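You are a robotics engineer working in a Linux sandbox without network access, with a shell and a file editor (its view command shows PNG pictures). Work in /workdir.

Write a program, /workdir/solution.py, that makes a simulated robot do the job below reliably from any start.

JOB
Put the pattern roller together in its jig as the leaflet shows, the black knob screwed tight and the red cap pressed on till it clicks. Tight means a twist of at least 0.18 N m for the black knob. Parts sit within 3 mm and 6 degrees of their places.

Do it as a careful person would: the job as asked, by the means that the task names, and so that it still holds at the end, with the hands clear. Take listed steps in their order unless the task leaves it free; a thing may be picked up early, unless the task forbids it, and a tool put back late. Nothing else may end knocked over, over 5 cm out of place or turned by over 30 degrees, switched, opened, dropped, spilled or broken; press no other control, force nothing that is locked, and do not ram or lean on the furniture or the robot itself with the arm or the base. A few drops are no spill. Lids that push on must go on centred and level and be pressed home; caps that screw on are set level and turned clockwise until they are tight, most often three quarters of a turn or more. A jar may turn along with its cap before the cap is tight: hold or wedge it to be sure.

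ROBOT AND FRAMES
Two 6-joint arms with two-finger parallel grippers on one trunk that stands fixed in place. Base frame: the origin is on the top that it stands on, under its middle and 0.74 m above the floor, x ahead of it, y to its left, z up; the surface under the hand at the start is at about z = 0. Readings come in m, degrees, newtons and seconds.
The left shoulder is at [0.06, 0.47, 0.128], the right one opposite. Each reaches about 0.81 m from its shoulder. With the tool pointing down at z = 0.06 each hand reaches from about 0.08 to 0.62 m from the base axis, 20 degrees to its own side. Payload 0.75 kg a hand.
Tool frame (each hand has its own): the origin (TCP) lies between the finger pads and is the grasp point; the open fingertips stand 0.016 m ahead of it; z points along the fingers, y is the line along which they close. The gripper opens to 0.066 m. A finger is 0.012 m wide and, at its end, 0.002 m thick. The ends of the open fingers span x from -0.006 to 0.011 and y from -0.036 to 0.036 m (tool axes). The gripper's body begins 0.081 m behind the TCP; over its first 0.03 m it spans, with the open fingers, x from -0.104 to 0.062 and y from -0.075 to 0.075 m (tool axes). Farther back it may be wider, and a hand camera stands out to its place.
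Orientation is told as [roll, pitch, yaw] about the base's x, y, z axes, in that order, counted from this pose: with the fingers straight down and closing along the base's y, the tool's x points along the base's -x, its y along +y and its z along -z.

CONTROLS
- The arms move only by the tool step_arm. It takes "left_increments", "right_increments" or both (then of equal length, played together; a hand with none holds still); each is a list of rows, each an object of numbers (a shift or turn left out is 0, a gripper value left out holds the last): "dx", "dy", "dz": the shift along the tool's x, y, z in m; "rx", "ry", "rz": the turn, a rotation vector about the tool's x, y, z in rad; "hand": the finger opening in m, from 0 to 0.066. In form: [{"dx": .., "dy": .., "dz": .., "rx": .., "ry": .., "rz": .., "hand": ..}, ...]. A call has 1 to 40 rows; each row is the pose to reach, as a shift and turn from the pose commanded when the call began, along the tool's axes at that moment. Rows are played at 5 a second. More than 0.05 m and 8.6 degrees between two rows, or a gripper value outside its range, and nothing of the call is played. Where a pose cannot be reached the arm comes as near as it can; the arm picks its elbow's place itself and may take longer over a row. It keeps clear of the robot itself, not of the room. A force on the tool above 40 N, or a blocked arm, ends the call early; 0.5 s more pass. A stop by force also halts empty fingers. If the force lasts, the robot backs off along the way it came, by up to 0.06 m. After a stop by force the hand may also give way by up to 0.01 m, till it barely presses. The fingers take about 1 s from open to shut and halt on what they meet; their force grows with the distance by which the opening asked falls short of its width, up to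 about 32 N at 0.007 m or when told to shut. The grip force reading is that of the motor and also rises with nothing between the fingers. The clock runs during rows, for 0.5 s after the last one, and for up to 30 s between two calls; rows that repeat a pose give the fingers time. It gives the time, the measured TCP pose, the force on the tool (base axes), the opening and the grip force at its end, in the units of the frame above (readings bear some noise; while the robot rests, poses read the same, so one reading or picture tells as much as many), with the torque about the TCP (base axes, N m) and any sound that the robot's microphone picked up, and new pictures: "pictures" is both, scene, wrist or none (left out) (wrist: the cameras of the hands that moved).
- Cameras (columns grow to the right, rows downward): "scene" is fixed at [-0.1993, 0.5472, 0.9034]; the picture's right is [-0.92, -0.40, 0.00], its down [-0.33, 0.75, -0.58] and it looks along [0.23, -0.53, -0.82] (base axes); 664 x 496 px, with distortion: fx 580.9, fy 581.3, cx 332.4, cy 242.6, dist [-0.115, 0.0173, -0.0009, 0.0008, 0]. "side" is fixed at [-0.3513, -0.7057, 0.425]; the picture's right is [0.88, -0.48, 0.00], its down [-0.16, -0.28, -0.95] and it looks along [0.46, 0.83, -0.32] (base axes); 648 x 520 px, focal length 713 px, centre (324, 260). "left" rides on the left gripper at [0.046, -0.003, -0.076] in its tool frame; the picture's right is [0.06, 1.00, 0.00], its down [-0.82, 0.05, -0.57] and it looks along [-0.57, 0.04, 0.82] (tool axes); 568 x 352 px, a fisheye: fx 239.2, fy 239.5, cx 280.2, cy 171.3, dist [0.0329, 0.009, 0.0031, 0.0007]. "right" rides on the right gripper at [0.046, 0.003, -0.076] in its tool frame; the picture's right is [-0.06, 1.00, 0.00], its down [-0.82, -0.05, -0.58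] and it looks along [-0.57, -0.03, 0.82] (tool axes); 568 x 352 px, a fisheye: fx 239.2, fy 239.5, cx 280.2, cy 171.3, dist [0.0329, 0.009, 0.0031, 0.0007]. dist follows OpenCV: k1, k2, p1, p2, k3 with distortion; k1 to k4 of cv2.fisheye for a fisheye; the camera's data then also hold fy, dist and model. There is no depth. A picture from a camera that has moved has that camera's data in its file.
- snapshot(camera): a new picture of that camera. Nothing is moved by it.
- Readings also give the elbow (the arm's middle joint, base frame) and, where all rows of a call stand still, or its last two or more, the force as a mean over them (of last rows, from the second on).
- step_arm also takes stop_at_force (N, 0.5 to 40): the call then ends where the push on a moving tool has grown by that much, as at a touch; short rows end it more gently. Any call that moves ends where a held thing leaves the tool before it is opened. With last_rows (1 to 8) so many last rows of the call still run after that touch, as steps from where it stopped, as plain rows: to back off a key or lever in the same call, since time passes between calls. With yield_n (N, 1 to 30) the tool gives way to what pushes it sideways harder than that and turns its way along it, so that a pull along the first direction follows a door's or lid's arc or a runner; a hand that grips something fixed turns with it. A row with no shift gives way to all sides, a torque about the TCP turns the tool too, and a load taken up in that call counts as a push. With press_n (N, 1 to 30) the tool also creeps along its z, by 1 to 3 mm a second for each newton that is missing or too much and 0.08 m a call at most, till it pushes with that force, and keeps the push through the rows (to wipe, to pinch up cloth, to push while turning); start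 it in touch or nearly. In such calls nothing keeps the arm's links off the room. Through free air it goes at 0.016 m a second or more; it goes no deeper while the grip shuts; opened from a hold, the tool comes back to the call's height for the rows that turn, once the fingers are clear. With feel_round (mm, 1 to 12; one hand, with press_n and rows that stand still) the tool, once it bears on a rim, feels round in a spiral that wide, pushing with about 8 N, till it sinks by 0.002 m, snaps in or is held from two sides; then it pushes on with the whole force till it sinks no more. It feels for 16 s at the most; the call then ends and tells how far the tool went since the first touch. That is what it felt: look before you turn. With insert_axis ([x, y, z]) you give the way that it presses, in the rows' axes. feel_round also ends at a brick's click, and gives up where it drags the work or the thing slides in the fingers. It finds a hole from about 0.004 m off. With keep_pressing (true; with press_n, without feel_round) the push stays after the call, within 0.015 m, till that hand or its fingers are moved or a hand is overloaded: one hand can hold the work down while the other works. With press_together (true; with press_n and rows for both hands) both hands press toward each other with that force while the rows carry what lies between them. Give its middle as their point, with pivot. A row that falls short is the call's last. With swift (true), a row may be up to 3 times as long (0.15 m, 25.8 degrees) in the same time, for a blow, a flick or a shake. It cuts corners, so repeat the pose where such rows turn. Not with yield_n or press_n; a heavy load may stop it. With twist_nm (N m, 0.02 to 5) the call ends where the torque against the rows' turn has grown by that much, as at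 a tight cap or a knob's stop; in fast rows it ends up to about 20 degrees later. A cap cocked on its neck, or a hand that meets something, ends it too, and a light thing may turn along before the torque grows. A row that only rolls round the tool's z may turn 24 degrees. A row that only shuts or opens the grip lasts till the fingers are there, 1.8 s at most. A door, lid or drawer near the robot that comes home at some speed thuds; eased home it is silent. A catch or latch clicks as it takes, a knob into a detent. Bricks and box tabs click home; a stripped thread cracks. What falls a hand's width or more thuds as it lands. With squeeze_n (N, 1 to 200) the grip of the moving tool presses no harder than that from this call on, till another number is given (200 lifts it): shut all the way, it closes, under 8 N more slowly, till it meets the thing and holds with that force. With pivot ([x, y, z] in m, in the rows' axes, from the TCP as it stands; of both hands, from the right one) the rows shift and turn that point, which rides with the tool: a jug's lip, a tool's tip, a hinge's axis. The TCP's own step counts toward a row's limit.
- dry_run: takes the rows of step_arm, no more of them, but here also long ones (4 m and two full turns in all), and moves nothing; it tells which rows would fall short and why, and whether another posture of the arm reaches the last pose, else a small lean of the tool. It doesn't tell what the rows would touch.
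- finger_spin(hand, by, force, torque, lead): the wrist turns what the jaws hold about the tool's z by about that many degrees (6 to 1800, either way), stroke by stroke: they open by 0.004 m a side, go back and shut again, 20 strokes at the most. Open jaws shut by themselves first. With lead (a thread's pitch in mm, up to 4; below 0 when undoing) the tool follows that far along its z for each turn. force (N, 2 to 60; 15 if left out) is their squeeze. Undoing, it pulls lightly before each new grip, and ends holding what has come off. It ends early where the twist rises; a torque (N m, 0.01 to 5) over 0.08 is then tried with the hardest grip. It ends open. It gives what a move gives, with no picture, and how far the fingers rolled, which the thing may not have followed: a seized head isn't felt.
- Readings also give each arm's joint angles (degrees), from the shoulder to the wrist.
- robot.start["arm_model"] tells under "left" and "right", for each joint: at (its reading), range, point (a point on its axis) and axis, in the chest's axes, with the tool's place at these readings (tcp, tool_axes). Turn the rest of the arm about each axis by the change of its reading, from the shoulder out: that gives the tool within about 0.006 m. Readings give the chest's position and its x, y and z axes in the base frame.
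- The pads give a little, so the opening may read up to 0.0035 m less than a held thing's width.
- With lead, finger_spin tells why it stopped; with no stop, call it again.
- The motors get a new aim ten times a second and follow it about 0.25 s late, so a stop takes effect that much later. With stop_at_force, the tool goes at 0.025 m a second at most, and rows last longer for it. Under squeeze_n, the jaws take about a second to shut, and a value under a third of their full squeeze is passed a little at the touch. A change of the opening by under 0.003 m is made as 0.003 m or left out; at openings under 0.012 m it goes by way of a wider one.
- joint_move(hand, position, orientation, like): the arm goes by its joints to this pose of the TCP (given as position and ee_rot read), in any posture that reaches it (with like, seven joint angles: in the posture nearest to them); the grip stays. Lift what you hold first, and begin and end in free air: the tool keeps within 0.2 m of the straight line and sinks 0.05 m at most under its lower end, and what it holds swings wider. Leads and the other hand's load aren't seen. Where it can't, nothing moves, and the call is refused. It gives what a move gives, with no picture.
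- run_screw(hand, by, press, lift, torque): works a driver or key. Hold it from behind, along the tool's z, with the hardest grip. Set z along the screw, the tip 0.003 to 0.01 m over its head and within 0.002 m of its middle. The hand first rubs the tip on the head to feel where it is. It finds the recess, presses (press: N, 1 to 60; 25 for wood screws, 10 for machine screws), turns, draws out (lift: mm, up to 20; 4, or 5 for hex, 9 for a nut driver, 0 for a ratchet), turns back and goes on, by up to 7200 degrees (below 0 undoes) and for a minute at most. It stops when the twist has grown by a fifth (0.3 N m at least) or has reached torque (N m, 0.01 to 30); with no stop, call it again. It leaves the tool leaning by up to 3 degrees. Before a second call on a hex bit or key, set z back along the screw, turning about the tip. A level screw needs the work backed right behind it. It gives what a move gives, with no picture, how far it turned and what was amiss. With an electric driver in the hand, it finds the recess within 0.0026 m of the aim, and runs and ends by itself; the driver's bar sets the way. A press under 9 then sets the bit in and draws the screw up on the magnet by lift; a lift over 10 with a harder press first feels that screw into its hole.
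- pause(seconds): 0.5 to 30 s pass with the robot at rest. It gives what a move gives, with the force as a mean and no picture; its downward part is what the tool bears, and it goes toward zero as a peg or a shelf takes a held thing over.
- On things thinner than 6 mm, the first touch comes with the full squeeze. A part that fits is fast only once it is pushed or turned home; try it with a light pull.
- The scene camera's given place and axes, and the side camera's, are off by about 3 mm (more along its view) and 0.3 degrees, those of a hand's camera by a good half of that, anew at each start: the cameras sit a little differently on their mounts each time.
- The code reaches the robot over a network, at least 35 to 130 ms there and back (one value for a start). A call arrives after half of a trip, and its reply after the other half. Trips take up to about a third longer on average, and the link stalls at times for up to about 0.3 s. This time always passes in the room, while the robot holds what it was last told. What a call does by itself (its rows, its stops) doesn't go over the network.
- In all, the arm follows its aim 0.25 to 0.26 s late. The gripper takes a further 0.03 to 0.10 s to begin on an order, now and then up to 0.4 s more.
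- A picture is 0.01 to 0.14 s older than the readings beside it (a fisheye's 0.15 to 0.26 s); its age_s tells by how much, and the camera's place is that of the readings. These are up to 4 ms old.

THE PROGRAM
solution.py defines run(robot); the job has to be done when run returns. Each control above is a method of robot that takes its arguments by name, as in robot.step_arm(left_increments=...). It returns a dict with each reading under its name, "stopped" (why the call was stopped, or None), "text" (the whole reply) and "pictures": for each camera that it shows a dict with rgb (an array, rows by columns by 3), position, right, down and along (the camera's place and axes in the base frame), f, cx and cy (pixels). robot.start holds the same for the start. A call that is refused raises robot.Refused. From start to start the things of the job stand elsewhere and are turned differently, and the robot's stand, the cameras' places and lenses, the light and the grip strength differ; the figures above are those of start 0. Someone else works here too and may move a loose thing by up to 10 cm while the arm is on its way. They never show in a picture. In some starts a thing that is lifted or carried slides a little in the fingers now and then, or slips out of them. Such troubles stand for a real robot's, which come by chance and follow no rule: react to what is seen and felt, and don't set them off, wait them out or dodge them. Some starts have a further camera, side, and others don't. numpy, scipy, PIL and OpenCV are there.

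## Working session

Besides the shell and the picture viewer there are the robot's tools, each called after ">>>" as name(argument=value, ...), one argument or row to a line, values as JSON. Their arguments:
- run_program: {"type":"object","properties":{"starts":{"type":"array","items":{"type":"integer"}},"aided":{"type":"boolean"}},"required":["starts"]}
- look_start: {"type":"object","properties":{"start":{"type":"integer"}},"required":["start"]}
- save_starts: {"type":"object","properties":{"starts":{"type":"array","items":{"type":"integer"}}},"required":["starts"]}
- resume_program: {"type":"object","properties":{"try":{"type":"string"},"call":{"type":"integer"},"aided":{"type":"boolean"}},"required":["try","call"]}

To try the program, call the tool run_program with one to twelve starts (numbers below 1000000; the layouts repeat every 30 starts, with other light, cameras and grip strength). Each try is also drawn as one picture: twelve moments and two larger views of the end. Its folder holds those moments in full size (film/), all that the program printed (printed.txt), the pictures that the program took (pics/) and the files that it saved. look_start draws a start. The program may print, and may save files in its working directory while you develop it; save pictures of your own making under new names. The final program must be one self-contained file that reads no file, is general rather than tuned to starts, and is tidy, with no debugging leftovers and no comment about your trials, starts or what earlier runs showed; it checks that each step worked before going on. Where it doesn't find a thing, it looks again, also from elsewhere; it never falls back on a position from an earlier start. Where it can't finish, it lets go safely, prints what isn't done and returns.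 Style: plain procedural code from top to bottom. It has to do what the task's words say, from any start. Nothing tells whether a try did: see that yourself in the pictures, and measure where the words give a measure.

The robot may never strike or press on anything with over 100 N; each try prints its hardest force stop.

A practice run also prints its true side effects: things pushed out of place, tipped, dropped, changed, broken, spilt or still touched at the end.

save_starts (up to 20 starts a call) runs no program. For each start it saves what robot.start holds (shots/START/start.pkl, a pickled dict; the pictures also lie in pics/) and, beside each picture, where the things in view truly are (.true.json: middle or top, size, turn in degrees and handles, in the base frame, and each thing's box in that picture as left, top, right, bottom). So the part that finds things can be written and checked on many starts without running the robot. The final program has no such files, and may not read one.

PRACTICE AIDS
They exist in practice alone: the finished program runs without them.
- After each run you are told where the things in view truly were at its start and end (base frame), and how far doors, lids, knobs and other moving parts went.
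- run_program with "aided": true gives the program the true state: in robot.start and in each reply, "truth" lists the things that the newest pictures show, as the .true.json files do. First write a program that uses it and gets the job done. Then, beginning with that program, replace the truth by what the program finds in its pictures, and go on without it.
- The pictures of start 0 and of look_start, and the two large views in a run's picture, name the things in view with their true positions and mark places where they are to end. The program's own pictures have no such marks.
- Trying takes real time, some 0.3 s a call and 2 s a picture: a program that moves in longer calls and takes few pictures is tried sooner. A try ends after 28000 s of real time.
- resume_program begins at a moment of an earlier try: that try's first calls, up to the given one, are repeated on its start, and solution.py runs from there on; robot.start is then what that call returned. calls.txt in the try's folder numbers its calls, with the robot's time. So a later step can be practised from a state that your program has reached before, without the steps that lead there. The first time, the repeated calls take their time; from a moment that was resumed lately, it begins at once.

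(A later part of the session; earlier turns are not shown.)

```bash
cd /workdir && cat src/50_motion.py src/60_plan.py src/70_find.py
```

```text
# ---------------------------------------------------------------- moving
# Friction leaves each joint short of its command. Each arm keeps the command that it last gave and, for
# either way of each joint, the lead that the command needs; it learns these leads as it goes.

ROW_KEYS = ('dx', 'dy', 'dz', 'rx', 'ry', 'rz')
OPEN = 0.066


def call(arm, control, **options):
    try:
        reply = getattr(arm.robot, control)(**options)
    except arm.robot.Refused as refusal:
        raise Setback(str(refusal))
    if arm.side + '_position' in reply:
        take_reading(arm, reply)
    arm.heard += reply.get('heard') or ''
    return reply


def holds(arm):
    return arm.load is not None and arm.gap > arm.load.gap - 4 * MM


def rows_for(arm, commands):
    back = inv(forward(arm, arm.command)[0])
    return [dict(zip(ROW_KEYS, map(float, step_of(back @ forward(arm, joints)[0])))) for joints in commands]


def in_short_rows(arm, commands):
    rows, last = [], arm.command
    for command in commands:
        step = step_of(inv(forward(arm, last)[0]) @ forward(arm, command)[0])
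        count = int(max(norm(step[:3]) / 0.042, norm(step[3:]) / (7.5 * DEG))) + 1
        rows += list(np.linspace(last, command, count + 1)[1:])
        last = command
    return rows


def play(arm, commands, hand=None, picture=False, **options):
    """Sends joint commands as rows and keeps track of the command. Gives the last reply."""
    commands = in_short_rows(arm, commands)
    for first in range(0, len(commands), 40):
        batch = commands[first:first + 40]
        rows = rows_for(arm, batch)
        if hand is not None:
            rows = [dict(row, hand=float(hand)) for row in rows]
        wanted = 'wrist' if picture and first + 40 >= len(commands) else 'none'
        reply = call(arm, 'step_arm', pictures=wanted, **{arm.side + '_increments': rows}, **options)
        arm.command = batch[-1]
        if reply['stopped'] or 'out of reach' in reply['text']:
            arm.command = arm.joints + arm.leads.mean(0) * ('now the measured' not in reply['text'])
            arm.anchored = False
            raise Setback(reply['stopped'] or 'the arm fell short')
    if arm.load and not holds(arm):
        raise Setback('the part has left the fingers')
    return reply


def anchor(arm):
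    """Gives the arm a known command at the place where it is. Only in free air."""
    joints = arm.joints + arm.leads.mean(0)
    where = forward(arm, joints)[0]
    angles = Rotation.from_matrix(where[:3, :3] @ np.diag([-1.0, 1.0, -1.0])).as_euler('xyz', degrees=True)
    like = np.insert(np.degrees(joints), 2, 0)
    call(arm, 'joint_move', hand=arm.side, position=where[:3, 3].tolist(), orientation=angles.tolist(), like=like.tolist())
    arm.command, arm.anchored = joints, True


def joint_path(arm, targets, stride):
    """Joint readings along straight lines through true tool poses, easing in and out of each."""
    joints, path = arm.joints + arm.state[OFFSETS], []
    here = forward(arm, joints)[0]
    for target in inv(base_lean(arm, arm.state)) @ targets:
        way, swing = target[:3, 3] - here[:3, 3], step_of(inv(here) @ target)[3:]
        length = max(norm(way) / stride, norm(swing) / (5.5 * DEG))
        count = max(1, int(np.ceil(length * 1.3)) + (length > 0.4))
        for share in np.arange(1, count + 1) / count:
            share -= 0.3 * np.sin(2 * np.pi * share) / (2 * np.pi)
            joints = inverse(arm, pose(here[:3, 3] + share * way, here[:3, :3] @ turn(share * swing)), joints)
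            path.append(joints - arm.state[OFFSETS])
        here = target
    return path


def move(arm, *targets, stride=0.03, free=True, **options):
    """Moves the tool through true poses. free tells that nothing is touched, so the leads can be learnt."""
    start, reached, command, way, commands = arm.joints, arm.joints, arm.command, np.zeros(6), []
    for goal in joint_path(arm, targets, stride):
        going = np.abs(goal - reached) > 0.04 * DEG
        way = np.where(going, np.sign(goal - reached), way)
        reached = np.where(going, goal, reached)
        command = np.where(going, goal + np.where(way > 0, arm.leads[1], arm.leads[0]), command)
        commands.append(command)
    reply = play(arm, commands + [command] * (1 + bool(options.get('picture'))), **options)
    if free and arm.anchored and not arm.borne:
        far = min(1.0, norm(arm.joints - start) / (15 * DEG))
        for joint in np.flatnonzero(way):
            side = int(way[joint] > 0)
            change = np.clip(reached[joint] - arm.joints[joint], -0.8 * DEG, 0.8 * DEG) * (0.45 + 0.55 * far)
            arm.leads[side, joint] += change
            width = way[joint] * (arm.leads[side, joint] - arm.leads[1 - side, joint] - 0.5 * far * change)
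            arm.leads[1 - side, joint] = arm.leads[side, joint] - way[joint] * np.clip(width, 0.05 * DEG, 2.5 * DEG)
    return reply


def miss_of(arm, target, point=(0, 0, 0)):
    """How far a point of the tool is from where it would be at the target, and by what angle the tool is off."""
    here = tool_pose(arm)
    return carry(here, point) - carry(target, point), norm(step_of(inv(target) @ here)[3:])


def settle(arm, target, point, tolerance, height_weight=0.4):
    """Repeats a move till a point of the tool is where it should be, or the tool bears on something."""
    for attempt in range(8):
        offset, angle = miss_of(arm, target, point)
        if arm.borne or norm(offset * (1, 1, height_weight)) < tolerance * (1 + attempt / 8) and angle < 0.7 * DEG:
            return
        move(arm, target)


def joints_for(arm, targets):
    """Joint readings for true poses, one after the other, or None where the arm would be stretched or at a limit."""
    joints, path = arm.joints + arm.state[OFFSETS], []
    wrist = carry(inv(arm.tool_at_zero), arm.points[4])
    for target in inv(base_lean(arm, arm.state)) @ targets:
        if norm(carry(target, wrist) - arm.points[1]) > 0.578:
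            return None
        joints = inverse(arm, target, joints)
        path.append(joints - arm.state[OFFSETS])
        room = np.minimum(path[-1] - arm.limits[:, 0], arm.limits[:, 1] - path[-1])
        if norm(step_of(inv(target) @ forward(arm, joints)[0])) > 1e-4 or room.min() < 2 * DEG:
            return None
    return path


def in_reach(arm, targets):
    """Whether the arm can take these true poses without meeting the robot itself."""
    path = joints_for(arm, targets)
    if path is None:
        return False
    return 'short' not in call(arm, 'dry_run', **{arm.side + '_increments': rows_for(arm, path + arm.leads.mean(0))})['text']


def set_fingers(arm, gap, rows=5, **options):
    return play(arm, [arm.command] * rows, hand=gap, **options)


def roll(arm, angle, stride, hand=None, **options):
    """Turns the last joint alone, clockwise as seen from above, after setting the fingers if that is asked."""
    count = int(abs(angle) / stride) + 1
    rows = [{'rz': float(angle * row / count)} for row in range(1, count + 1)]
    rows = ([] if hand is None else [{'hand': float(hand)}]) + rows
    reply = call(arm, 'step_arm', **{arm.side + '_increments': rows}, **options)
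    arm.command = arm.joints if reply['stopped'] else arm.command + (0, 0, 0, 0, 0, angle)
    arm.anchored = arm.anchored and not reply['stopped']
    if reply['stopped'] and 'torque grew' not in reply['stopped']:
        raise Setback(reply['stopped'])
    return reply


def look(arm, reply=None):
    """The hand camera's view: from a reply that holds one, else from a new picture."""
    if reply is None or arm.side not in reply.get('pictures', {}):
        reply = call(arm, 'snapshot', camera=arm.side)
    return view_of(reply['pictures'][arm.side], mount_pose(arm), arm.gap)


def look_from(arm, *targets, **options):
    return look(arm, move(arm, *targets, picture=True, **options))


def hand_at(arm, position, pitch=0.0, swing=0.0):
    """A tool pose with the fingers down and the camera toward the arm's own side, leant and swung in degrees."""
    return pose(position, tool_axes(0, pitch, swing - 90 * arm.sign))


def aloft(arm, target=None):
    """The pose straight above this one at which fingers and load pass over everything."""
    target = tool_pose(arm) if target is None else target
    lowest = min((target @ point)[2, 3] for point in [HOLD] + ([arm.load.pose] if arm.load else []))
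    return shift(z=max(0.0, TRAVEL - lowest)) @ target


def rise(arm):
    """Takes the hand straight up into free air, where a lost command is set anew."""
    if aloft(arm)[2, 3] - tool_pose(arm)[2, 3] > 0.01:
        move(arm, aloft(arm), stride=0.015)
    if not arm.anchored:
        anchor(arm)


def park(arm):
    """Takes the hand up and back to its own side, out of the other's way."""
    spot = hand_at(arm, (0.2, 0.32 * arm.sign, 0.22))
    if norm(tool_pose(arm)[:3, 3] - spot[:3, 3]) > 0.02:
        rise(arm)
        move(arm, spot)


def ready_arm(robot, side):
    arm = make_arm(robot.start, side)
    arm.robot, arm.heard, arm.busy, arm.board_leeway = robot, '', False, 0.035
    arm.leads = (np.outer((-0.5, 0.5), (0.45, 0.8, 0.7, 0.15, 0.2, 0.3)) + (0, -0.4, -0.4, 0, 0, 0)) * DEG
    take_reading(arm, robot.start)
    arm.command, arm.anchored = arm.joints + arm.leads.mean(0), False
    learn_mount(arm, look(arm, robot.start))
    return arm


# ---------------------------------------------------------------- choosing how to hold a part

PITCHES = (0, -10, 10, -17, 17, -24, 24, -32)
ARM_BASE = joined(lathed([(50, 0), (50, 130)], spacing=0.02), lathed([(30, 130), (30, 190)], spacing=0.02))


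def hand_shape(gap):
    """Fingers, body and camera of the gripper, in the tool's frame."""
    def slab(x, y, z):
        return oblong((x[1] - x[0]) / 2, abs(y[1] - y[0]) / 2, z) + (np.mean(x) * MM, np.mean(y) * MM, 0)
    solids = [[slab((-40, 62), (-75, 75), z) for z in (-160, -81)], [slab((28, 70), (-23, 23), z) for z in (-100, -68)],
              [slab((x, 0), (-28, 28), z) for x, z in ((-105, -160), (-105, -93), (-60, -81))]]
    for side in (-1, 1):
        inner = gap / 2 / MM
        solids.append([slab(x, side * (inner + np.array(y)), z) for x, y, z in
                       (((-27, 26), (7, 30), -81), ((-22, 22), (5, 27), -44), ((-1.2, 8.7), (0, 1.8), 16.2))])
    return joined(*(solid(loops, spacing=1.0) for loops in solids))


def clearance(hand, tool, points):
    local = carry(inv(tool), points)
    return min((local @ planes[:, :3].T - planes[:, 3]).max(1).min() for planes in hand.planes)


def obstacles(arm, target):
    """Points on the arm's own base, the jig, the parts that are in place and the loose parts other than this one."""
    jig = jig_pose(arm)
    things = [(ARM_BASE, shift(*arm.points[0, :2])), (KINDS['jig'].shape, jig)]
    things += [(part.sort.shape, jig @ part.pose) for part in arm.placed]
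    things += [(thing.sort.shape, thing.pose) for thing in arm.around
               if norm(thing.pose[:2, 3] - target[:2, 3]) > thing.sort.width / 2]
    return np.vstack([carry(where, shape.edges[:, :3]) for shape, where in things])


def grasp_pose(arm, step, stand, pitch, swing):
    """The tool pose that puts the lower corner of the fingertips at the step's height above the part's foot."""
    depth = step.depth if abs(stand[2, 3] - BATTENS) < 3.5 * MM else max(step.depth, 2 * MM)
    point = (0, 0, HOLD[2, 3]) if step.name == 'knob' else HOLD[:3, 3]  # the knob has to lie on the wrist's axis
    tool = hand_at(arm, (0, 0, 0), pitch, swing)
    tool[:3, 3] = stand[:3, 3] + (0, 0, depth + 4 * MM * abs(np.sin(pitch * DEG))) - carry(tool, point)
    return tool


def swing_of(arm, tool):
    return wrap(np.arctan2(-tool[0, 1], tool[1, 1]) + arm.sign * np.pi / 2) / DEG


def facing_base(arm, stand):
    """A part's distance from the arm's own base, the way from it to that base, and the swing that suits it."""
    inward = arm.points[0, :2] - stand[:2, 3]
    swing = wrap(np.arctan2(inward[1], inward[0]) - arm.sign * np.pi / 2) / DEG
    return norm(inward), inward / norm(inward), 0.6 * swing + 4 * arm.sign


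def route_between(start, end):
    """Poses for carrying something from over one place to over another, wide of the trunk."""
    corner = pose((max(start[0, 3], end[0, 3]), start[1, 3] if start[0, 3] < end[0, 3] else end[1, 3], start[2, 3]), start[:3, :3])
    return [start, corner, end] if min(start[0, 3], end[0, 3]) < 0.09 else [start, end]


def plan_seating(arm, step, held, hand, points, room):
    """The turn about its pin with which a part, held this way, can be taken down to its seat; or None."""
    def tool(yaw, z):
        return jig_pose(arm) @ shift(0, step.y, z, yaw) @ inv(held)
    period = step.sort.period
    yaws = np.arange(0, 359 * DEG, period) if period else (np.arange(-60, 61, 15) - swing_of(arm, tool(0, 0))) * DEG
    for yaw in sorted(yaws, key=lambda yaw: abs(swing_of(arm, tool(yaw, 0)) - arm.sign))[:9 if not period else 2]:
        poses = [tool(yaw, TRAVEL), tool(yaw, step.seat)]
        if joints_for(arm, poses) and clearance(hand, poses[1], points) > min(room, 2 * MM):
            return yaw, poses
    return None


def side_step(arm, hand, tool, inward, points):
    """A shift round the arm's base that has room at this pose. A look from there shows how far off a part is."""
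    across = np.array([inward[1], -inward[0]]) * np.sign(inward[1])
    for aside in (shift(*side * across - 0.008 * inward) for side in (0.03, -0.03)):
        if clearance(hand, aside @ tool, points) > 8 * MM and joints_for(arm, [aside @ tool]):
            return aside
    return shift()


def plan_grasp(arm, step, stand):
    """Pitch, swing, opening and turn for taking a part from where it stands to its seat, the plainest way first."""
    sort, points = step.sort, obstacles(arm, stand)
    distance, inward, inward_swing = facing_base(arm, stand)
    near = np.clip((0.16 - distance) / 0.035, 0, 1)
    square = wrap(yaw_of(stand), sort.flats or sort.period) / DEG if sort.period else inward_swing * (near > 0)
    swings = square + np.arange(-180, 181, sort.flats / DEG or 15)
    ways = [(pitch, swing) for pitch in (PITCHES[:1] if step.name == 'knob' else PITCHES) for swing in swings[np.abs(swings) < 110]]
    ways.sort(key=lambda way: abs(way[0] - 24 * near) + 0.1 * abs(way[1]) + 0.3 * abs(way[1] - square)
              + near * abs(way[1] - inward_swing))
    margin, trials = shift(*inward * (4 + step.setbacks) * MM), 0
    for spare, room in ((12 * MM, 3 * MM), (7 * MM, 0.5 * MM), (5 * MM, -2 * MM)):
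        gap = min(OPEN, sort.width + spare)
        hand = hand_shape(gap)
        for pitch, swing in ways:
            grasp = grasp_pose(arm, step, stand, pitch, swing)
            if trials > 11 or clearance(hand, grasp, points) < room or not joints_for(arm, [aloft(arm, grasp), grasp]):
                continue
            seating = plan_seating(arm, step, inv(grasp) @ stand, hand, points, room)
            if seating:
                trials += 1
                above = shift(z=sort.height - step.depth + 0.045) @ grasp
                aside = side_step(arm, hand, above, inward, points)
                descent = [aside @ above] + [shift(z=z) @ grasp for z in np.linspace(0.08, -0.002, 9 if near else 2)]
                transit = route_between(aloft(arm, grasp), seating[1][0]) + seating[1][1:]
                if in_reach(arm, [aloft(arm), aloft(arm, grasp), *(margin @ tool for tool in descent), *transit]):
                    return SimpleNamespace(pitch=pitch, swing=swing, gap=gap, yaw=seating[0], stand=stand, aside=aside)
    return None


# ---------------------------------------------------------------- finding the jig and the parts

def find_jig(arm):
    """Finds the jig, then views it from several sides, which tells where the hand truly is."""
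    for x, y in ((0.14, 0.11), (0.18, 0.2), (0.2, 0.05), (0.12, 0.25)):
        view = look_from(arm, aloft(arm), aloft(arm, hand_at(arm, (x, y * arm.sign + 0.03, 0.23), 5)))
        if not discover_jig(arm, view, np.array([x, (y - 0.11) * arm.sign, TABLE]), 0.2):
            continue
        middle, seen = jig_pose(arm)[:3, 3], 0
        for dx, dy, z, pitch, swing in ((0.02, 0.05, 0.19, 15, 30), (0, 0.05, 0.2, -12, -30), (0, 0.04, 0.165, 0, 0)):
            spot = aloft(arm, hand_at(arm, middle + (dx, dy * arm.sign, z), pitch, swing))
            seen += bool(joints_for(arm, [spot])) and track_jig(arm, look_from(arm, spot))
        if seen >= 2:
            return
    raise Setback('the jig is not to be found')


def same_sight(eye, one, other):
    """Whether two findings lie on one line of sight, so that only one of them can be true."""
    rays = [carry(thing.pose, (0, 0, thing.sort.height)) - eye for thing in (one, other)]
    angle = norm(rays[0] / norm(rays[0]) - rays[1] / norm(rays[1]))
    return angle < max(thing.sort.width / 2.5 / norm(ray) for thing, ray in zip((one, other), rays))


def over_jig(arm, where):
    return all(np.abs((inv(jig_pose(arm)) @ where)[:2, 3]) < KINDS['jig'].face[0][0, :2])


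def survey(arm, spot, pitch, supports):
    """Looks at the table round a spot and notes the loose parts that stand there."""
    view = look_from(arm, *route_between(aloft(arm), hand_at(arm, (*spot, 0.18), pitch)), hand=OPEN)
    things = []
    for name in {step.name for step in arm.to_do}:
        for support in supports:
            height = BATTENS if name == 'side plate' and support == BOARD else support
            things += [thing for thing in locate(arm, view, KINDS[name], (*spot, height), 0.15)
                       if thing.merit > 0.5 and over_jig(arm, thing.pose) == (support == JIG_TOP)]
    arm.around = []
    for thing in sorted(things, key=lambda thing: -thing.merit):
        if not any(same_sight(camera_pose(arm)[:3, 3], thing, other) for other in arm.around):
            arm.around.append(thing)


def sightings(arms, step):
    """Looks for a loose part, first on its own side of the jig, then from other places. Yields arm and thing."""
    home = arms[step.side]
    spots = [(home, (0.11, 0.26 if home.sign > 0 else -0.18), 16, [BOARD])]
    for seeker in (home, home.other):
        spots += [(seeker, (x, y * seeker.sign), pitch, [BOARD, JIG_TOP]) for x, y, pitch in
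                  ((0.12, 0.2, 5), (0.03, 0.24, 10), (0.2, 0.27, 10), (0.13, 0.06, 0), (0.21, 0.1, 0))]
    for merit in (0.7, 0.5):
        for seeker, spot, pitch, supports in spots:
            take_over(seeker)
            survey(seeker, spot, pitch, supports)
            things = [thing for thing in seeker.around if thing.sort is step.sort and thing.merit > merit
                      and sum(norm(thing.pose[:2, 3] - place) < 8 * MM for place in step.misses) < 2]
            if things:
                yield seeker, max(things[:1 + (step.name == 'collar')], key=lambda thing: facing_base(seeker, thing.pose)[0])


def take_over(arm):
    """Gives this arm the room over the jig."""
    park(arm.other)
    arm.busy, arm.other.busy = True, False
    rise(arm)
    if arm.jig is None:
        find_jig(arm)
```

```bash
cd /workdir && cat src/80_work.py src/85_fasten.py src/90_run.py
```

```text
# ---------------------------------------------------------------- taking a part and putting it on its pin

def view_part(arm, step, route, gap):
    """Moves on toward the part and looks at it again."""
    if not track_part(arm, look_from(arm, *route, hand=gap), step.sort):
        step.misses.append(part_pose(arm)[:2, 3])
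        raise Setback('it is not where it was seen')


def draw_out(arm, step):
    """Sets the shut fingers on a flat part that stands too near the arm's own base, and draws it out into the open.

    Where they cannot reach its top, they draw the board that it stands on a little way instead."""
    def on_top(back, lift, pitch=24):
        stand = part_pose(arm)
        _, inward, swing = facing_base(arm, stand)
        tool = hand_at(arm, (0, 0, 0), pitch, swing)
        tool[:3, 3] = stand[:3, 3] + (*-back * inward, step.sort.height + lift) - carry(tool, CORNER)
        return tool

    radius, margin = step.sort.width / 2, (2.5 + step.setbacks) * MM
    before, gap = radius + 14 * MM, min(OPEN, 2 * radius + 16 * MM)
    view_part(arm, step, [aloft(arm), aloft(arm, on_top(before, 0)), on_top(before, 0.04)], gap)
    view_part(arm, step, [on_top(before, 0.009)], gap)
    rest_part(arm, [TABLE, BOARD])
    level, length = 0.0, max(0.02, 0.15 - facing_base(arm, part_pose(arm))[0])
    for pitch, back in ((28, 0.35 * radius), (32, 0.6 * radius)):
        if in_reach(arm, [on_top(back - margin, lift, pitch) for lift in (5 * MM, -3 * MM)]):
            break
    else:
        pitch, back, level, length = 28, before, -step.sort.height, min(0.022, arm.board_leeway)
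        arm.board_leeway -= length
    ready = on_top(back, level + 4 * MM, pitch)
    move(arm, on_top(before - 2 * MM, 6 * MM, pitch), ready, stride=0.005, hand=0)
    settle(arm, ready, CORNER, 1.2 * MM)
    for lift in level + np.arange(1, -6, -1) * MM:
        move(arm, on_top(back, lift, pitch), stride=0.003, free=False)
        if miss_of(arm, on_top(back, lift, pitch), CORNER)[0][2] > 1.5 * MM:
            break
    move(arm, on_top(back + length, lift, pitch), stride=0.005, free=False)
    move(arm, on_top(back + length, 0.015), stride=0.008, free=False)
    rise(arm)


def pick(arm, step, plan):
    """Closes in on a part, looking again on the way, grips it and lifts it clear of what it stood on."""
    sort = step.sort
    over = sort.height - step.depth

    def grasp(lift=0.0):
        stand = part_pose(arm)
        turned = wrap(yaw_of(stand) - yaw_of(plan.stand)) / DEG if sort.period else 0.0
        return shift(z=lift) @ grasp_pose(arm, step, stand, plan.pitch, plan.swing + turned)

    first = plan.aside @ grasp(over + 0.045)
    view_part(arm, step, route_between(aloft(arm), aloft(arm, first)) + [first], plan.gap)
    view_part(arm, step, [grasp(over + 0.035), grasp(over + 0.014)], plan.gap)
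    rest_part(arm, [TABLE, BOARD, JIG_TOP] + [BATTENS] * (step.name == 'side plate'))
    move(arm, grasp(over + 0.004), stride=0.01)
    settle(arm, grasp(over + 0.004), HOLD[:3, 3], 1.2 * MM)
    move(arm, grasp(2.5 * MM), stride=0.01)
    for _ in range(3):
        if arm.borne:
            arm.state[PART.start + 2] += miss_of(arm, grasp(), HOLD[:3, 3])[0][2] + 2 * MM
        move(arm, grasp(), stride=0.01)
        settle(arm, grasp(), HOLD[:3, 3], 0.9 * MM, 1.0)
        if not arm.borne:
            break
    set_fingers(arm, 0, 7)
    if not -4.5 * MM < arm.gap - sort.width < 2 * MM:
        raise Setback('the fingers did not close on it')
    held = inv(tool_pose(arm)) @ upright(part_pose(arm))
    held[1, 3] = 0
    arm.load = SimpleNamespace(sort=sort, pose=held, gap=arm.gap, opening=plan.gap, yaw=plan.yaw, origin=part_pose(arm), setbacks=0,
                               doubt=spread(0.6, 0.6, 0.5, 0.7, 0.7, 1.5 if sort.period else 0.01))
    if not see_load(arm, look_from(arm, shift(z=0.035) @ tool_pose(arm), stride=0.012)):
        raise Setback('it does not show between the fingers')


def aim(arm, step, z, offset=(0, 0, 0)):
    """The tool pose that holds the load upright over its pin, with its foot at this height."""
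    where = shift(offset[0], step.y + offset[1], z, arm.load.yaw + offset[2])
    return jig_pose(arm) @ where @ inv(arm.load.pose)


def foot_height(arm):
    return (inv(jig_pose(arm)) @ tool_pose(arm) @ arm.load.pose)[2, 3]


def lower(arm, step, goal, stride, offset=(0, 0, 0)):
    """Lowers the load till its foot is at the goal or something bears it. Tells whether it got there."""
    height = asked = foot_height(arm)
    while height > goal + 0.6 * MM:
        drop = min(stride, height - goal + 1.5 * MM)
        asked -= drop
        move(arm, aim(arm, step, asked, offset), stride=0.005, free=False)
        before, height = height, foot_height(arm)
        if before - height < 0.3 * drop and height - asked > 5 * MM:
            break
    return height < goal + 2 * MM


def sight(arm, view, pushes=(0.2, 6)):
    """Measures the load and the jig in one view."""
    if not see_load(arm, view):
        raise Setback('it does not show between the fingers')
    return track_jig(arm, view, pushes)


def bring(arm, step):
    """Carries the load over its pin, keeping away from the trunk. Where it hides the jig, looks from beside it."""
    for x, y in ((0, 0), (0.05, 0.02), (0, 0.06)):
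        spot = shift(x, y * arm.sign) @ aim(arm, step, TRAVEL)
        if joints_for(arm, [spot]) and sight(arm, look_from(arm, *route_between(aloft(arm), spot)), (1.5, 6)):
            break
    else:
        find_jig(arm)
    if x or y:
        sight(arm, look_from(arm, aim(arm, step, TRAVEL)))


def enter(arm, step):
    """Gets the load's hole over the tip of its pin. Where it bears on the tip, it is lifted and tried anew."""
    twist = 3 * DEG * (step.sort.period == 90 * DEG)
    stack = wrap(yaw_of(arm.placed[-1].pose), np.pi / 2) if step.name.endswith('ring') else 0.0
    for x, y, yaw in ((0, 0, 0), (0, 0, 0), (0, 1, 1), (0, -1, -1), (1, 0, 2), (-1, 0, -2), (0, 2, 0), (0, -2, 0)):
        offset = (x * MM, y * MM, stack + yaw * twist)
        sight(arm, look_from(arm, aim(arm, step, step.entry + 9 * MM, offset), stride=0.012), (0.5, 6))
        start = aim(arm, step, step.entry + 2.5 * MM, offset)
        move(arm, start, stride=0.005)
        settle(arm, start, arm.load.pose[:3, 3], 0.55 * MM)
        lower(arm, step, step.entry - 7 * MM, 3 * MM, offset)
        if foot_height(arm) < step.entry - (-0.5 if step.name == 'knob' else 5) * MM:
            return
        move(arm, aim(arm, step, step.entry + 4 * MM, offset), stride=0.005, free=False)
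    raise Setback('it does not go on its pin')


def push_down(arm, step):
    """Slides the load down its pin to its seat, or as far as it goes."""
    for offset in ((0, 0, 0), (0.7 * MM, 0, 0), (-0.7 * MM, 0, 0)):
        if lower(arm, step, step.seat, 8 * MM, offset):
            return
        sight(arm, look_from(arm, aim(arm, step, foot_height(arm) - 1 * MM), free=False))
        if foot_height(arm) < step.seat + 3.5 * MM:
            return


def let_go(arm):
    """Opens the fingers a little and rises straight up."""
    opening, arm.load = arm.load.opening, None
    set_fingers(arm, opening, 4)
    return look_from(arm, shift(z=0.012) @ aloft(arm), stride=0.015)


def put_on(arm, step):
    """Takes the load to its pin and down to its seat. Gives the view from above when it has been let go."""
    bring(arm, step)
    enter(arm, step)
    if step.name == 'knob':
        roll(arm, 90 * DEG, 10 * DEG, twist_nm=0.15)
    else:
        push_down(arm, step)
    return let_go(arm)


def put_back(arm):
    """Takes the load back to where it stood, and lets go of it there."""
    tool = arm.load.origin @ inv(arm.load.pose)
    move(arm, *route_between(aloft(arm), aloft(arm, tool)), shift(z=0.02) @ tool)
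    settle(arm, shift(z=0.02) @ tool, arm.load.pose[:3, 3], 0.8 * MM)
    move(arm, shift(z=-1 * MM) @ tool, stride=0.005, free=False)
    let_go(arm)


def see_placed(arm, step, view):
    """The part's pose in the jig's frame if the view shows it on its seat, else None."""
    track_jig(arm, view, (1.5, 6), [(step.sort.shape, inv(camera_pose(arm)) @ jig_pose(arm) @ shift(0, step.y, step.seat))])
    seen = inv(camera_pose(arm)) @ jig_pose(arm)
    doubt = spread(0.5, 0.5, 2.5, 0.7, 0.7, 4 if step.sort.period == 90 * DEG else 0.3)
    result = fit(view, step.sort.shape, seen @ shift(0, step.y, step.seat), doubt, screens_of(arm))
    where = inv(seen) @ result.pose
    leeway = 2.5 * MM + 2 * np.sqrt(range_doubt(step.sort, result.pose)[2, 2])
    return where if merit_of(view, step.sort, result) > 0.45 and abs(where[2, 3] - step.seat) < leeway else None


def over_pin(arm, step, height, pitch, point=HOLD[:3, 3]):
    """The tool pose that has a point of the tool at this height over the step's pin."""
    tool = hand_at(arm, (0, 0, 0), pitch)
    tool[:3, 3] = carry(jig_pose(arm), (0, step.y, height)) - carry(tool, point)
    return tool


def pitch_for_pin(arm, step):
    for pitch in PITCHES:
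        if joints_for(arm, [over_pin(arm, step, height, pitch) for height in (TRAVEL + 0.02, step.seat)]):
            return pitch
    raise Setback('its pin is out of reach')


def check_placed(arm, step, view=None):
    """The part's pose in the jig's frame if it is on its seat, else None. Looks from more than one side."""
    where = see_placed(arm, step, view) if view else None
    for x, y in ((0, 0), (0.03, 0.02), (-0.01, 0.04)):
        if where is None:
            spot = shift(x, y * arm.sign) @ over_pin(arm, step, TRAVEL + 0.015, pitch_for_pin(arm, step))
            where = see_placed(arm, step, look_from(arm, *route_between(aloft(arm), spot), hand=OPEN))
    return where
# ---------------------------------------------------------------- fastening the cap and the knob

def straddle(arm, step, height, pitch, point):
    """Lowers the open fingers round the part that sits on its pin."""
    opening = step.sort.width + 12 * MM
    above, down = (over_pin(arm, step, z, pitch, point) for z in (TRAVEL + 0.005, height))
    move(arm, *route_between(aloft(arm), above), hand=opening)
    move(arm, shift(z=3 * MM) @ down, down, stride=0.01)
    settle(arm, down, point, 0.7 * MM, 1.0)
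    return opening


def take_hold(arm, step):
    set_fingers(arm, 0, 1)
    if not -4.5 * MM < arm.gap - step.sort.width < 2.5 * MM:
        raise Setback('the fingers did not close on it')


def press_cap(arm, step):
    """Grips the cap on the axle and bears down on it, harder and harder, till it clicks."""
    pitch, height = pitch_for_pin(arm, step), step.seat + 6.5 * MM
    opening = straddle(arm, step, height, pitch, HOLD[:3, 3])
    take_hold(arm, step)
    for beyond in np.arange(4, 26, 3) * MM:
        clicked = any(sound in arm.heard for sound in ('snap', 'click'))
        move(arm, over_pin(arm, step, height - beyond, pitch), stride=0.002, free=False)
        if clicked:
            break
    move(arm, over_pin(arm, step, height, pitch), stride=0.005, free=False)
    set_fingers(arm, opening, 4)
    rise(arm)
    if not any(sound in arm.heard for sound in ('snap', 'click')):
        raise Setback('it did not click')


def tighten_knob(arm, step):
    """Turns the knob clockwise stroke by stroke, and at last in small steps, till the twist has twice shown it tight."""
    opening, torque = straddle(arm, step, step.seat + 2.5 * MM, 0, (0, 0, HOLD[2, 3])), arm.side + '_torque'
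    first = arm.joints[5] - 20 * DEG
    last = min(first + 160 * DEG, arm.limits[5, 1] - 15 * DEG)
    idle, firm = [max(0.05, roll(arm, 20 * DEG, 10 * DEG)[torque][2])], 0
    for _ in range(24):
        roll(arm, first - arm.joints[5], 23 * DEG, hand=opening)
        take_hold(arm, step)
        reply = roll(arm, last - arm.joints[5], 12 * DEG, twist_nm=0.15)
        if not reply['stopped'] and reply[torque][2] < np.median(idle) + 0.1:
            idle.append(reply[torque][2])
            continue
        while firm < 2 and arm.joints[5] < last + 8 * DEG:
            firm += roll(arm, 4 * DEG, 2 * DEG)[torque][2] >= np.median(idle) + TIGHT
        if firm == 2:
            break
    roll(arm, -1 * DEG, 1 * DEG)
    set_fingers(arm, opening, 4)
    rise(arm)
    move(arm, over_pin(arm, step, TRAVEL + 0.015, 0))
    if firm < 2:
        raise Setback('it does not get tight')


# ---------------------------------------------------------------- the job

def fetch(arms, step):
    """Finds the step's part and takes it up. Gives the arm that holds it."""
    for _ in range(4):
        for arm, thing in sightings(arms, step):
            follow_part(arm, thing)
            distance = facing_base(arm, thing.pose)[0]
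            plan = plan_grasp(arm, step, thing.pose) if distance > 0.12 else None
            if plan:
                pick(arm, step, plan)
                return arm
            if distance < 0.145 and step.sort.height < step.sort.width:
                draw_out(arm, step)
                break
        else:
            raise Setback('it is nowhere to be had')
    raise Setback('it cannot be drawn out')


def recover(arm):
    """Gets a hand into free air after a setback: with its load the first time, else empty."""
    if not holds(arm):
        arm.load = None
        set_fingers(arm, min(OPEN, arm.gap + 10 * MM), 4)
    rise(arm)
    if arm.load:
        arm.load.setbacks += 1
        if arm.load.setbacks > 1:
            put_back(arm)


def seat(arms, step):
    """One try at getting the step's part on its seat. Gives the arm that saw it there, and the part's pose."""
    arm = next((arm for arm in arms.values() if arm.load), None)
    if arm is None and step.carrier:
        take_over(step.carrier)
        where = check_placed(step.carrier, step)
        if where is not None:
            return step.carrier, where
        step.carrier = None
    arm = step.carrier = arm or fetch(arms, step)
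    arm.heard = ''
    where = check_placed(arm, step, put_on(arm, step))
    if where is None:
        raise Setback('it does not show on its seat')
    return arm, where


def do_step(arms, step):
    """Tries a step of the leaflet till it has worked. Tells whether it did."""
    for step.setbacks in range(10):
        try:
            for arm in arms.values():
                if step.setbacks and arm.busy:
                    recover(arm)
            arm, where = seat(arms, step)
            if step.name == 'red cap':
                press_cap(arm, step)
            if step.name == 'knob':
                tighten_knob(arm, step)
            arm.placed.append(SimpleNamespace(sort=step.sort, pose=shift(0, step.y, step.seat, yaw_of(where))))
            return True
        except TROUBLE as setback:
            print(f'{step.name}: {setback}')
    return False


def clear_hands(arms):
    """Sets down whatever is still held, and takes both hands away from the work."""
    for arm in sorted(arms.values(), key=lambda arm: not arm.busy):
        for _ in range(3):
            try:
                if arm.busy:
                    recover(arm)
                if arm.load:
                    put_back(arm)
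                park(arm)
                break
            except TROUBLE as setback:
                print(f'{arm.side} hand: {setback}')


def run(robot):
    arms = {side: ready_arm(robot, side) for side in ('left', 'right')}
    to_do = [SimpleNamespace(name=name, sort=KINDS[name], side=side, y=y * MM, entry=entry * MM, seat=seat * MM,
                             depth=depth * MM, misses=[], setbacks=0, carrier=None)
             for name, side, y, entry, seat, depth in LEAFLET]
    placed = []
    for arm, other in zip(arms.values(), reversed(arms.values())):
        arm.other, arm.placed, arm.to_do = other, placed, to_do
    while to_do and do_step(arms, to_do[0]):
        to_do.pop(0)
    clear_hands(arms)
    print('Not done: ' + ', '.join(step.name for step in to_do) if to_do else 'The roller is put together.')
```

```bash
cd /workdir && cat dev/hook.py dev/main.py dev/build.sh dev/resume.sh dev/p2.py dev/tr.sh dev/ov.py dev/lib.py
```

```text
# ---- development logging (not part of the final file)
import pickle, copy, time
LOG = []; FITS = []
U = np.array([1000, 1000, 1000, 57.3, 57.3, 57.3])
np.set_printoptions(suppress=True, linewidth=220, precision=1)
TRACE = open('trace.txt', 'w')
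NCALL = [0]; WALL = {}; NOW = [0]; T0 = time.time()
def note(*a):
    print(NCALL[0], *a, file=TRACE, flush=True)
class Spy:
    def __init__(s, robot): s._r = robot; s.start = robot.start; s.Refused = robot.Refused; LOG.append(('start', None, robot.start))
    def __getattr__(s, name):
        def f(**kw):
            t0 = time.time()
            try: r = getattr(s._r, name)(**kw)
            except s.Refused as e: note('REFUSED', name, e); raise
            NCALL[0] += 1; key = name + ('P' if r.get('pictures') else ''); w = WALL.setdefault(key, [0, 0]); w[0] += 1; w[1] += time.time() - t0; NOW[0] = r.get('time_s', NOW[0])
            LOG.append((name, kw, dict(r)))
            t = r['text']; extra = [l for l in t.split('\n') if l and not l.startswith(('time_s', 'left_', 'right_', 'chest', 'truth', 'pictures', 'The picture')) and 'joints allow' not in l]
            if name == 'dry_run': note('dry', t[:150])
            elif r.get('stopped') or (extra and not r.get('pictures')) or 'sound' in t or 'short' in t: note('TEXT', name, r.get('stopped'), extra)
            return r
        return f
def checkpoint(arms, to_do):
    keep = {s: {k: copy.deepcopy(v) for k, v in vars(a).items() if k not in ('robot', 'other', 'arms', 'to_do', 'around')} for s, a in arms.items()}
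    pickle.dump((keep, len(to_do), NCALL[0]), open('state_%d.pkl' % NCALL[0], 'wb')); note('CHECKPOINT t=%s wall=%.0f' % (NOW[0], time.time() - T0))
def dump():
    note('WALL', round(time.time() - T0), {k: (v[0], round(v[1])) for k, v in WALL.items()})
    pickle.dump(LOG, open('log.pkl', 'wb')); pickle.dump(FITS, open('fits.pkl', 'wb'))
def _wrap(name, after):
    old = globals()[name]
    def new(*a, **kw):
        r = old(*a, **kw); after(r, *a, **kw); return r
    globals()[name] = new
def _move(r, arm, *targets, **kw):
    o, a = miss_of(arm, targets[-1]); s = ''
    if arm.load and arm.jig is not None:
        w = step_of(upright(inv(jig_pose(arm))) @ tool_pose(arm) @ arm.load.pose @ shift(yaw=-arm.load.yaw)) * U
        if abs(w[0]) < 10: s = 'foot %s' % (step_of(inv(jig_pose(arm)) @ tool_pose(arm) @ arm.load.pose @ shift(yaw=-arm.load.yaw)) * U)
    note('mv', arm.side[0], 'F' if kw.get('free', True) else 'c', targets[-1][:3, 3] * 1000, 'miss', o * 1000, '%.1f' % (a / DEG), 'F', r[arm.side + '_contact_force'], s)
_wrap('move', _move)
LAST = [None]
def _fit(r, view, shape, *a, **kw):
    name = next((k for k, s in KINDS.items() if s.shape is shape), 'fingers'); LAST[0] = r
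    if r.count: FITS.append((NCALL[0], name, r.edges.pixels.astype(np.float32), (abs(r.miss) < 1) & (r.found > .25), r.share, r.pose))
_wrap('fit', _fit)
def _sh(): return '%.2f/%d' % (LAST[0].share, LAST[0].count)
_wrap('track_jig', lambda r, arm, *a, **k: note('jig', r, _sh(), step_of(jig_pose(arm)) * U))
_wrap('track_part', lambda r, arm, *a: note('part', r, _sh(), step_of(part_pose(arm)) * U))
_wrap('see_load', lambda r, arm, *a: note('load', r, ['%.2f/%d' % (f[4], f[3].sum()) for f in FITS[-2:]], step_of(inv(HOLD) @ arm.load.pose @ pose((0, 0, 0), np.diag([-1., 1, -1])))[:3] * 1000, 'up', arm.load.pose[:2, 2] / DEG, 'yaw %.1f' % (yaw_of(arm.load.pose) / DEG), 'gap', arm.gap))
_wrap('survey', lambda r, arm, *a: note('survey', [(next(k for k, s in KINDS.items() if s is t.sort), np.round(t.pose[:3, 3] * 1000).astype(int).tolist(), round(float(t.merit), 2)) for t in arm.around]))
_wrap('plan_grasp', lambda r, *a: note('plan', r and {k: round(float(v), 3) for k, v in vars(r).items() if k not in ('stand', 'aside')}, r and r.aside[:2, 3] * 1000))
_wrap('see_placed', lambda r, arm, step, *a: note('PLACED', step.name, r is not None, _sh(), step_of(inv(inv(camera_pose(arm)) @ jig_pose(arm)) @ LAST[0].pose) * U))
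def make_steps():
    return [SimpleNamespace(name=name, sort=KINDS[name], side=side, y=y * MM, entry=entry * MM, seat=seat * MM, depth=depth * MM, misses=[], setbacks=0, carrier=None)
            for name, side, y, entry, seat, depth in LEAFLET]
def restore(robot, blob):
    import base64, zlib
    keep, left, n = pickle.loads(zlib.decompress(base64.b64decode(blob))); NCALL[0] = n; LOG.extend([('skip', None, {})] * (n - 1) + [LOG[0]])
    arms = {s: SimpleNamespace(**k) for s, k in keep.items()}; steps = make_steps(); to_do = steps[len(steps) - left:]
    placed = [SimpleNamespace(sort=s.sort, pose=p) for s, p in zip(steps, keep['left']['placed'])]
    for side, other in (('left', 'right'), ('right', 'left')):
        a = arms[side]; a.robot, a.other, a.placed, a.to_do, a.around = robot, arms[other], placed, to_do, []
        if a.load: a.load.sort = to_do[0].sort
        a.heard = ''; a.busy = getattr(a, 'busy', side == 'right')
    return arms, to_do
# dev main: the real run with logging, checkpoints and resuming
STATE = None
_run, _do_step, _print = run, do_step, print
def print(*a, **k):
    if 'file' in k: return _print(*a, **k)
    note('PRINT', *a); _print(NCALL[0], *a)
def do_step(arms, step):
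    note('STEP', step.name); ok = _do_step(arms, step)
    if ok: checkpoint(arms, arms['left'].to_do[1:])
    return ok
_wrap('roll', lambda r, arm, a, *x, **k: a > 0 and note('roll %.0f' % (a / DEG), bool(r['stopped']), r[arm.side + '_torque'][2], arm.gap, tool_pose(arm)[:3, 3] * 1000))
def run(robot):
    robot = Spy(robot)
    try:
        if not STATE: return _run(robot)
        arms, to_do = restore(robot, STATE)
        while to_do and do_step(arms, to_do[0]): to_do.pop(0)
        clear_hands(arms); print('left', [s.name for s in to_do])
    finally:
        dump()
#!/bin/sh
# build.sh testfile -> solution.py
cd /workdir; cat src/[0-9]*.py dev/hook.py "$1" > solution.py; python -c "import ast;ast.parse(open('solution.py').read())"
#!/bin/sh
# resume.sh testfile RUN call -> solution.py with the checkpoint embedded as STATE
cd /workdir; sh dev/build.sh "$1"
python - "$2" "$3" <<'P' >> solution.py
import sys,glob,pickle,base64,zlib
keep,left,n=pickle.load(open(glob.glob('/workdir/runs/%s*/state_%s.pkl'%tuple(sys.argv[1:3]))[0],'rb'))
for k in keep.values():
    k['placed']=[p.pose for p in k['placed']]
    if k['load']: k['load'].sort=None
print('STATE = %r'%base64.b64encode(zlib.compress(pickle.dumps((keep,left,n)))))
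P
# drop each part from a little height and record how it comes to rest
def print(*a, **k):
    if 'file' in k: return __builtins__['print'](*a, **k) if isinstance(__builtins__, dict) else __builtins__.print(*a, **k)
    note('PRINT', *a)
def run(robot):
    robot = Spy(robot)
    rng = np.random.default_rng(int(abs(robot.start['left_position'][0]) * 1e4) + int(robot.start['pictures']['left']['rgb'].sum() % 1000))
    try:
        arms = {side: ready_arm(robot, side) for side in ('left', 'right')}
        steps = make_steps()
        for arm, other in zip(arms.values(), reversed(arms.values())):
            arm.other, arm.placed, arm.to_do = other, [], steps
        global sightings
        old = sightings
        def sightings(arms, step):
            home = arms[step.side]; take_over(home)
            for spot, pitch in (((0.11, 0.26 if home.sign > 0 else -0.18), 16), ((0.03, 0.24 * home.sign), 10)):
                survey(home, spot, pitch, [BOARD])
                things = [t for t in home.around if t.sort is step.sort and t.merit > 0.6]
                if things:
                    yield home, max(things[:2], key=lambda thing: facing_base(home, thing.pose)[0]); return
        for i in (0, 2, 3, 1, 7, 8, 9, 10, 11):
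            step = steps[i]; note('STEP', step.name)
            try:
                arm = fetch(arms, step); arm.load = None
                cmds = [j + arm.leads.mean(0) for j in joint_path(arm, [shift(z=z) @ tool_pose(arm) for z in (0.012, 0.028, 0.047, 0.066, 0.083)], 1)]
                cmds = cmds[::max(1, len(cmds) // 5)][:5]
                rows = rows_for(arm, cmds); k = int(rng.integers(1, 3))
                rows = [dict(r, hand=float(min(OPEN, arm.gap + 0.008))) if j >= k else r for j, r in enumerate(rows)]
                call(arm, 'step_arm', **{arm.side + '_increments': rows}); arm.command = cmds[-1]
                rise(arm); p = tool_pose(arm)[:3, 3]
                r = move(arm, hand_at(arm, (max(p[0], 0.03), np.clip(p[1], -0.3, 0.3), 0.18), 10), hand=OPEN, picture=True)
                t = r.get('truth', []); t = t['things'] if isinstance(t, dict) else t
                note('DROP', step.name, [(x['name'][-10:], x['centre'], x.get('tilt')) for x in t if any(w in x['name'] for w in step.name.split()[-1:] if w != 'ring') or step.name.split()[0] in x['name'] and 'ring' in x['name']])
                if i in (3, 8, 11):
                    for x, y in ((0.03, 0.24), (0.2, 0.27), (0.12, 0.14), (-0.03, 0.2)):
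                        look_from(arm, hand_at(arm, (x, y * arm.sign, 0.18), 8), hand=OPEN)
            except Setback as e:
                note('FAIL', step.name, e)
                for arm in arms.values():
                    if arm.busy: arm.load = None; set_fingers(arm, OPEN); rise(arm)
    finally:
        dump()
#!/bin/sh
# tr.sh run [from] [to] [exclude-regex]
sed 's/  */ /g; s/\[ /[/g; s/ \]/]/g' /workdir/runs/$1*/trace.txt | awk -v a=${2:-0} -v b=${3:-99999} '$1>=a && $1<=b' | grep -Ev "${4:-^zzz}" | cut -c1-220
# ov.py run cols scale call[:name]... -> dev/a.png  (pictures with the fits made on them)
import sys,glob,pickle,cv2,numpy as np
d=glob.glob('/workdir/runs/'+sys.argv[1]+'*')[0]; cols=int(sys.argv[2]); S=float(sys.argv[3])
L=pickle.load(open(d+'/log.pkl','rb')); F=pickle.load(open(d+'/fits.pkl','rb')); ims=[]
for a in sys.argv[4:]:
    i,*nm=a.split(':'); i=int(i)
    while not L[i][2].get('pictures'): i-=1
    p=list(L[i][2]['pictures'].values())[0]; im=cv2.resize(np.ascontiguousarray(p['rgb'][:,:,::-1]),None,fx=S,fy=S,interpolation=cv2.INTER_CUBIC)
    best={}
    for f in F:
        if f[0]==i and (not nm or any(n and n in f[1] for n in nm)) and (f[1] not in best or f[3].sum()>best[f[1]][3].sum()): best[f[1]]=f
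    for f in best.values():
        for q,g in zip(f[2],f[3]): cv2.circle(im,(int(((q[0]+.5)*S-.5)*16),int(((q[1]+.5)*S-.5)*16)),10,(0,255,0) if g else (0,0,255),-1,cv2.LINE_AA,4)
    if S>1.5 and p['rgb'].shape[1]==568: im=im[:int(300*S),int(150*S):int(410*S)].copy()
    cv2.putText(im,str(i),(4,16),0,.55,(0,255,255),1); ims.append(im)
H=max(a.shape[0] for a in ims); W=max(a.shape[1] for a in ims)
ims=[cv2.copyMakeBorder(a,0,H-a.shape[0],0,W-a.shape[1],cv2.BORDER_CONSTANT) for a in ims]
while len(ims)%cols: ims.append(np.zeros_like(ims[0]))
cv2.imwrite('/workdir/dev/a.png',np.vstack([np.hstack(ims[i:i+cols]) for i in range(0,len(ims),cols)]))
import glob, pickle, sys, json
for f in sorted(glob.glob('/workdir/src/[0-7]*.py')): exec(compile(open(f).read(), f, 'exec'))
def camT(p): return pose(p['position'], Rotation.from_matrix(np.stack([p['right'],p['down'],p['along']],1)).as_matrix())
def toolT(r,h): return pose(r[h+'_position'], tool_axes(*r[h+'_ee_rot']))
def draw(rgb, fits, S=2):
    im=cv2.resize(np.ascontiguousarray(rgb[:,:,::-1]),None,fx=S,fy=S,interpolation=cv2.INTER_CUBIC)
    for f in fits:
        if not f.count: continue
        for q,m,w in zip(f.edges.pixels,f.miss,f.found):
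            cv2.circle(im,(int(((q[0]+.5)*S-.5)*16),int(((q[1]+.5)*S-.5)*16)),12,(0,255,0) if abs(m)<1 and w>.25 else (0,0,255),-1,cv2.LINE_AA,4)
    return im
def sheet(ims, cols, out='/workdir/dev/a.png'):
    H=max(a.shape[0] for a in ims); W=max(a.shape[1] for a in ims)
    ims=[cv2.copyMakeBorder(a,0,H-a.shape[0],0,W-a.shape[1],cv2.BORDER_CONSTANT) for a in ims]
    while len(ims)%cols: ims.append(np.zeros_like(ims[0]))
    cv2.imwrite(out,np.vstack([np.hstack(ims[i:i+cols]) for i in range(0,len(ims),cols)]))
np.set_printoptions(suppress=True, linewidth=200, precision=2)
def mkview(r,h,mount=None):
    p=r['pictures'][h]
    if mount is None: mount=inv(toolT(r,h))@camT(p)
    return SimpleNamespace(lens=p,image=cv2.GaussianBlur(np.float32(p['rgb']),(0,0),0.6),clear=clear_part(p,mount,r[h+'_finger_gap']))
def mkarm(start,h):
    m=start['arm_model'][h]; c=np.array(start['chest position']); I=[0,1,3,4,5,6]
    ax=np.array(m['axis'])[I]; ax/=norm(ax,axis=1,keepdims=True)
    return SimpleNamespace(zero=np.radians(m['at'])[I],points=np.array(m['point'])[I]+c,axes=ax,tool_at_zero=pose(np.array(m['tcp'])+c,Rotation.from_matrix(np.array(m['tool_axes']).T).as_matrix()))
def rq(r,h): return np.radians(r[h+'_joint angles'])[[0,1,3,4,5,6]]
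U=np.array([1000,1000,1000,57.3,57.3,57.3])
NAMES={'blue wave ring':'blue ring','orange diamond ring':'orange ring','teal bubble ring':'teal ring','red zigzag ring':'red ring','brass collar':'collar','square core':'core','ink roller':'ink roller','wooden grip':'grip','side plate':'side plate','black knob':'knob','red axle cap':'red cap'}
def truths(r):
    t=r.get('truth',[]); return [(NAMES[x['name']],x) for x in (t['things'] if isinstance(t,dict) else t) if x['name'] in NAMES]
def plot(series, W=620, H=420, title=''):
    im=np.full((H,W,3),255,np.uint8); allx=np.concatenate([s[0] for s in series]); ally=np.concatenate([s[1] for s in series])
    x0,x1,y0,y1=allx.min(),allx.max()+1e-9,ally.min(),ally.max()+1e-9
    f=lambda x,y:(int(45+(x-x0)/(x1-x0)*(W-55)),int(H-25-(y-y0)/(y1-y0)*(H-45)))
    for y in np.linspace(y0,y1,6): cv2.line(im,f(x0,y),f(x1,y),(230,230,230)); cv2.putText(im,'%.2f'%y,(0,f(x0,y)[1]),0,.4,(0,0,0))
    for x in np.linspace(x0,x1,5): cv2.putText(im,'%.2f'%x,(f(x,y0)[0]-25,H-5),0,.4,(0,0,0))
    for (x,y),c in zip(series,[(0,0,220),(0,150,0),(220,0,0),(0,160,220),(200,0,200),(0,0,0),(128,128,128)]):
        P=np.array([f(a,b) for a,b in zip(x,y)]); cv2.polylines(im,[P],False,c,1,cv2.LINE_AA)
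        for p in P: cv2.circle(im,tuple(map(int,p)),2,c,-1)
    cv2.putText(im,title,(60,15),0,.5,(0,0,0)); return im
```

```bash
cd /workdir && cat src/[0-9]*.py > solution.py && python -c "import ast;ast.parse(open('solution.py').read())" && cp solution.py dev/clean_028.py && wc solution.py
```

```text
 1441  8985 68594 solution.py
```

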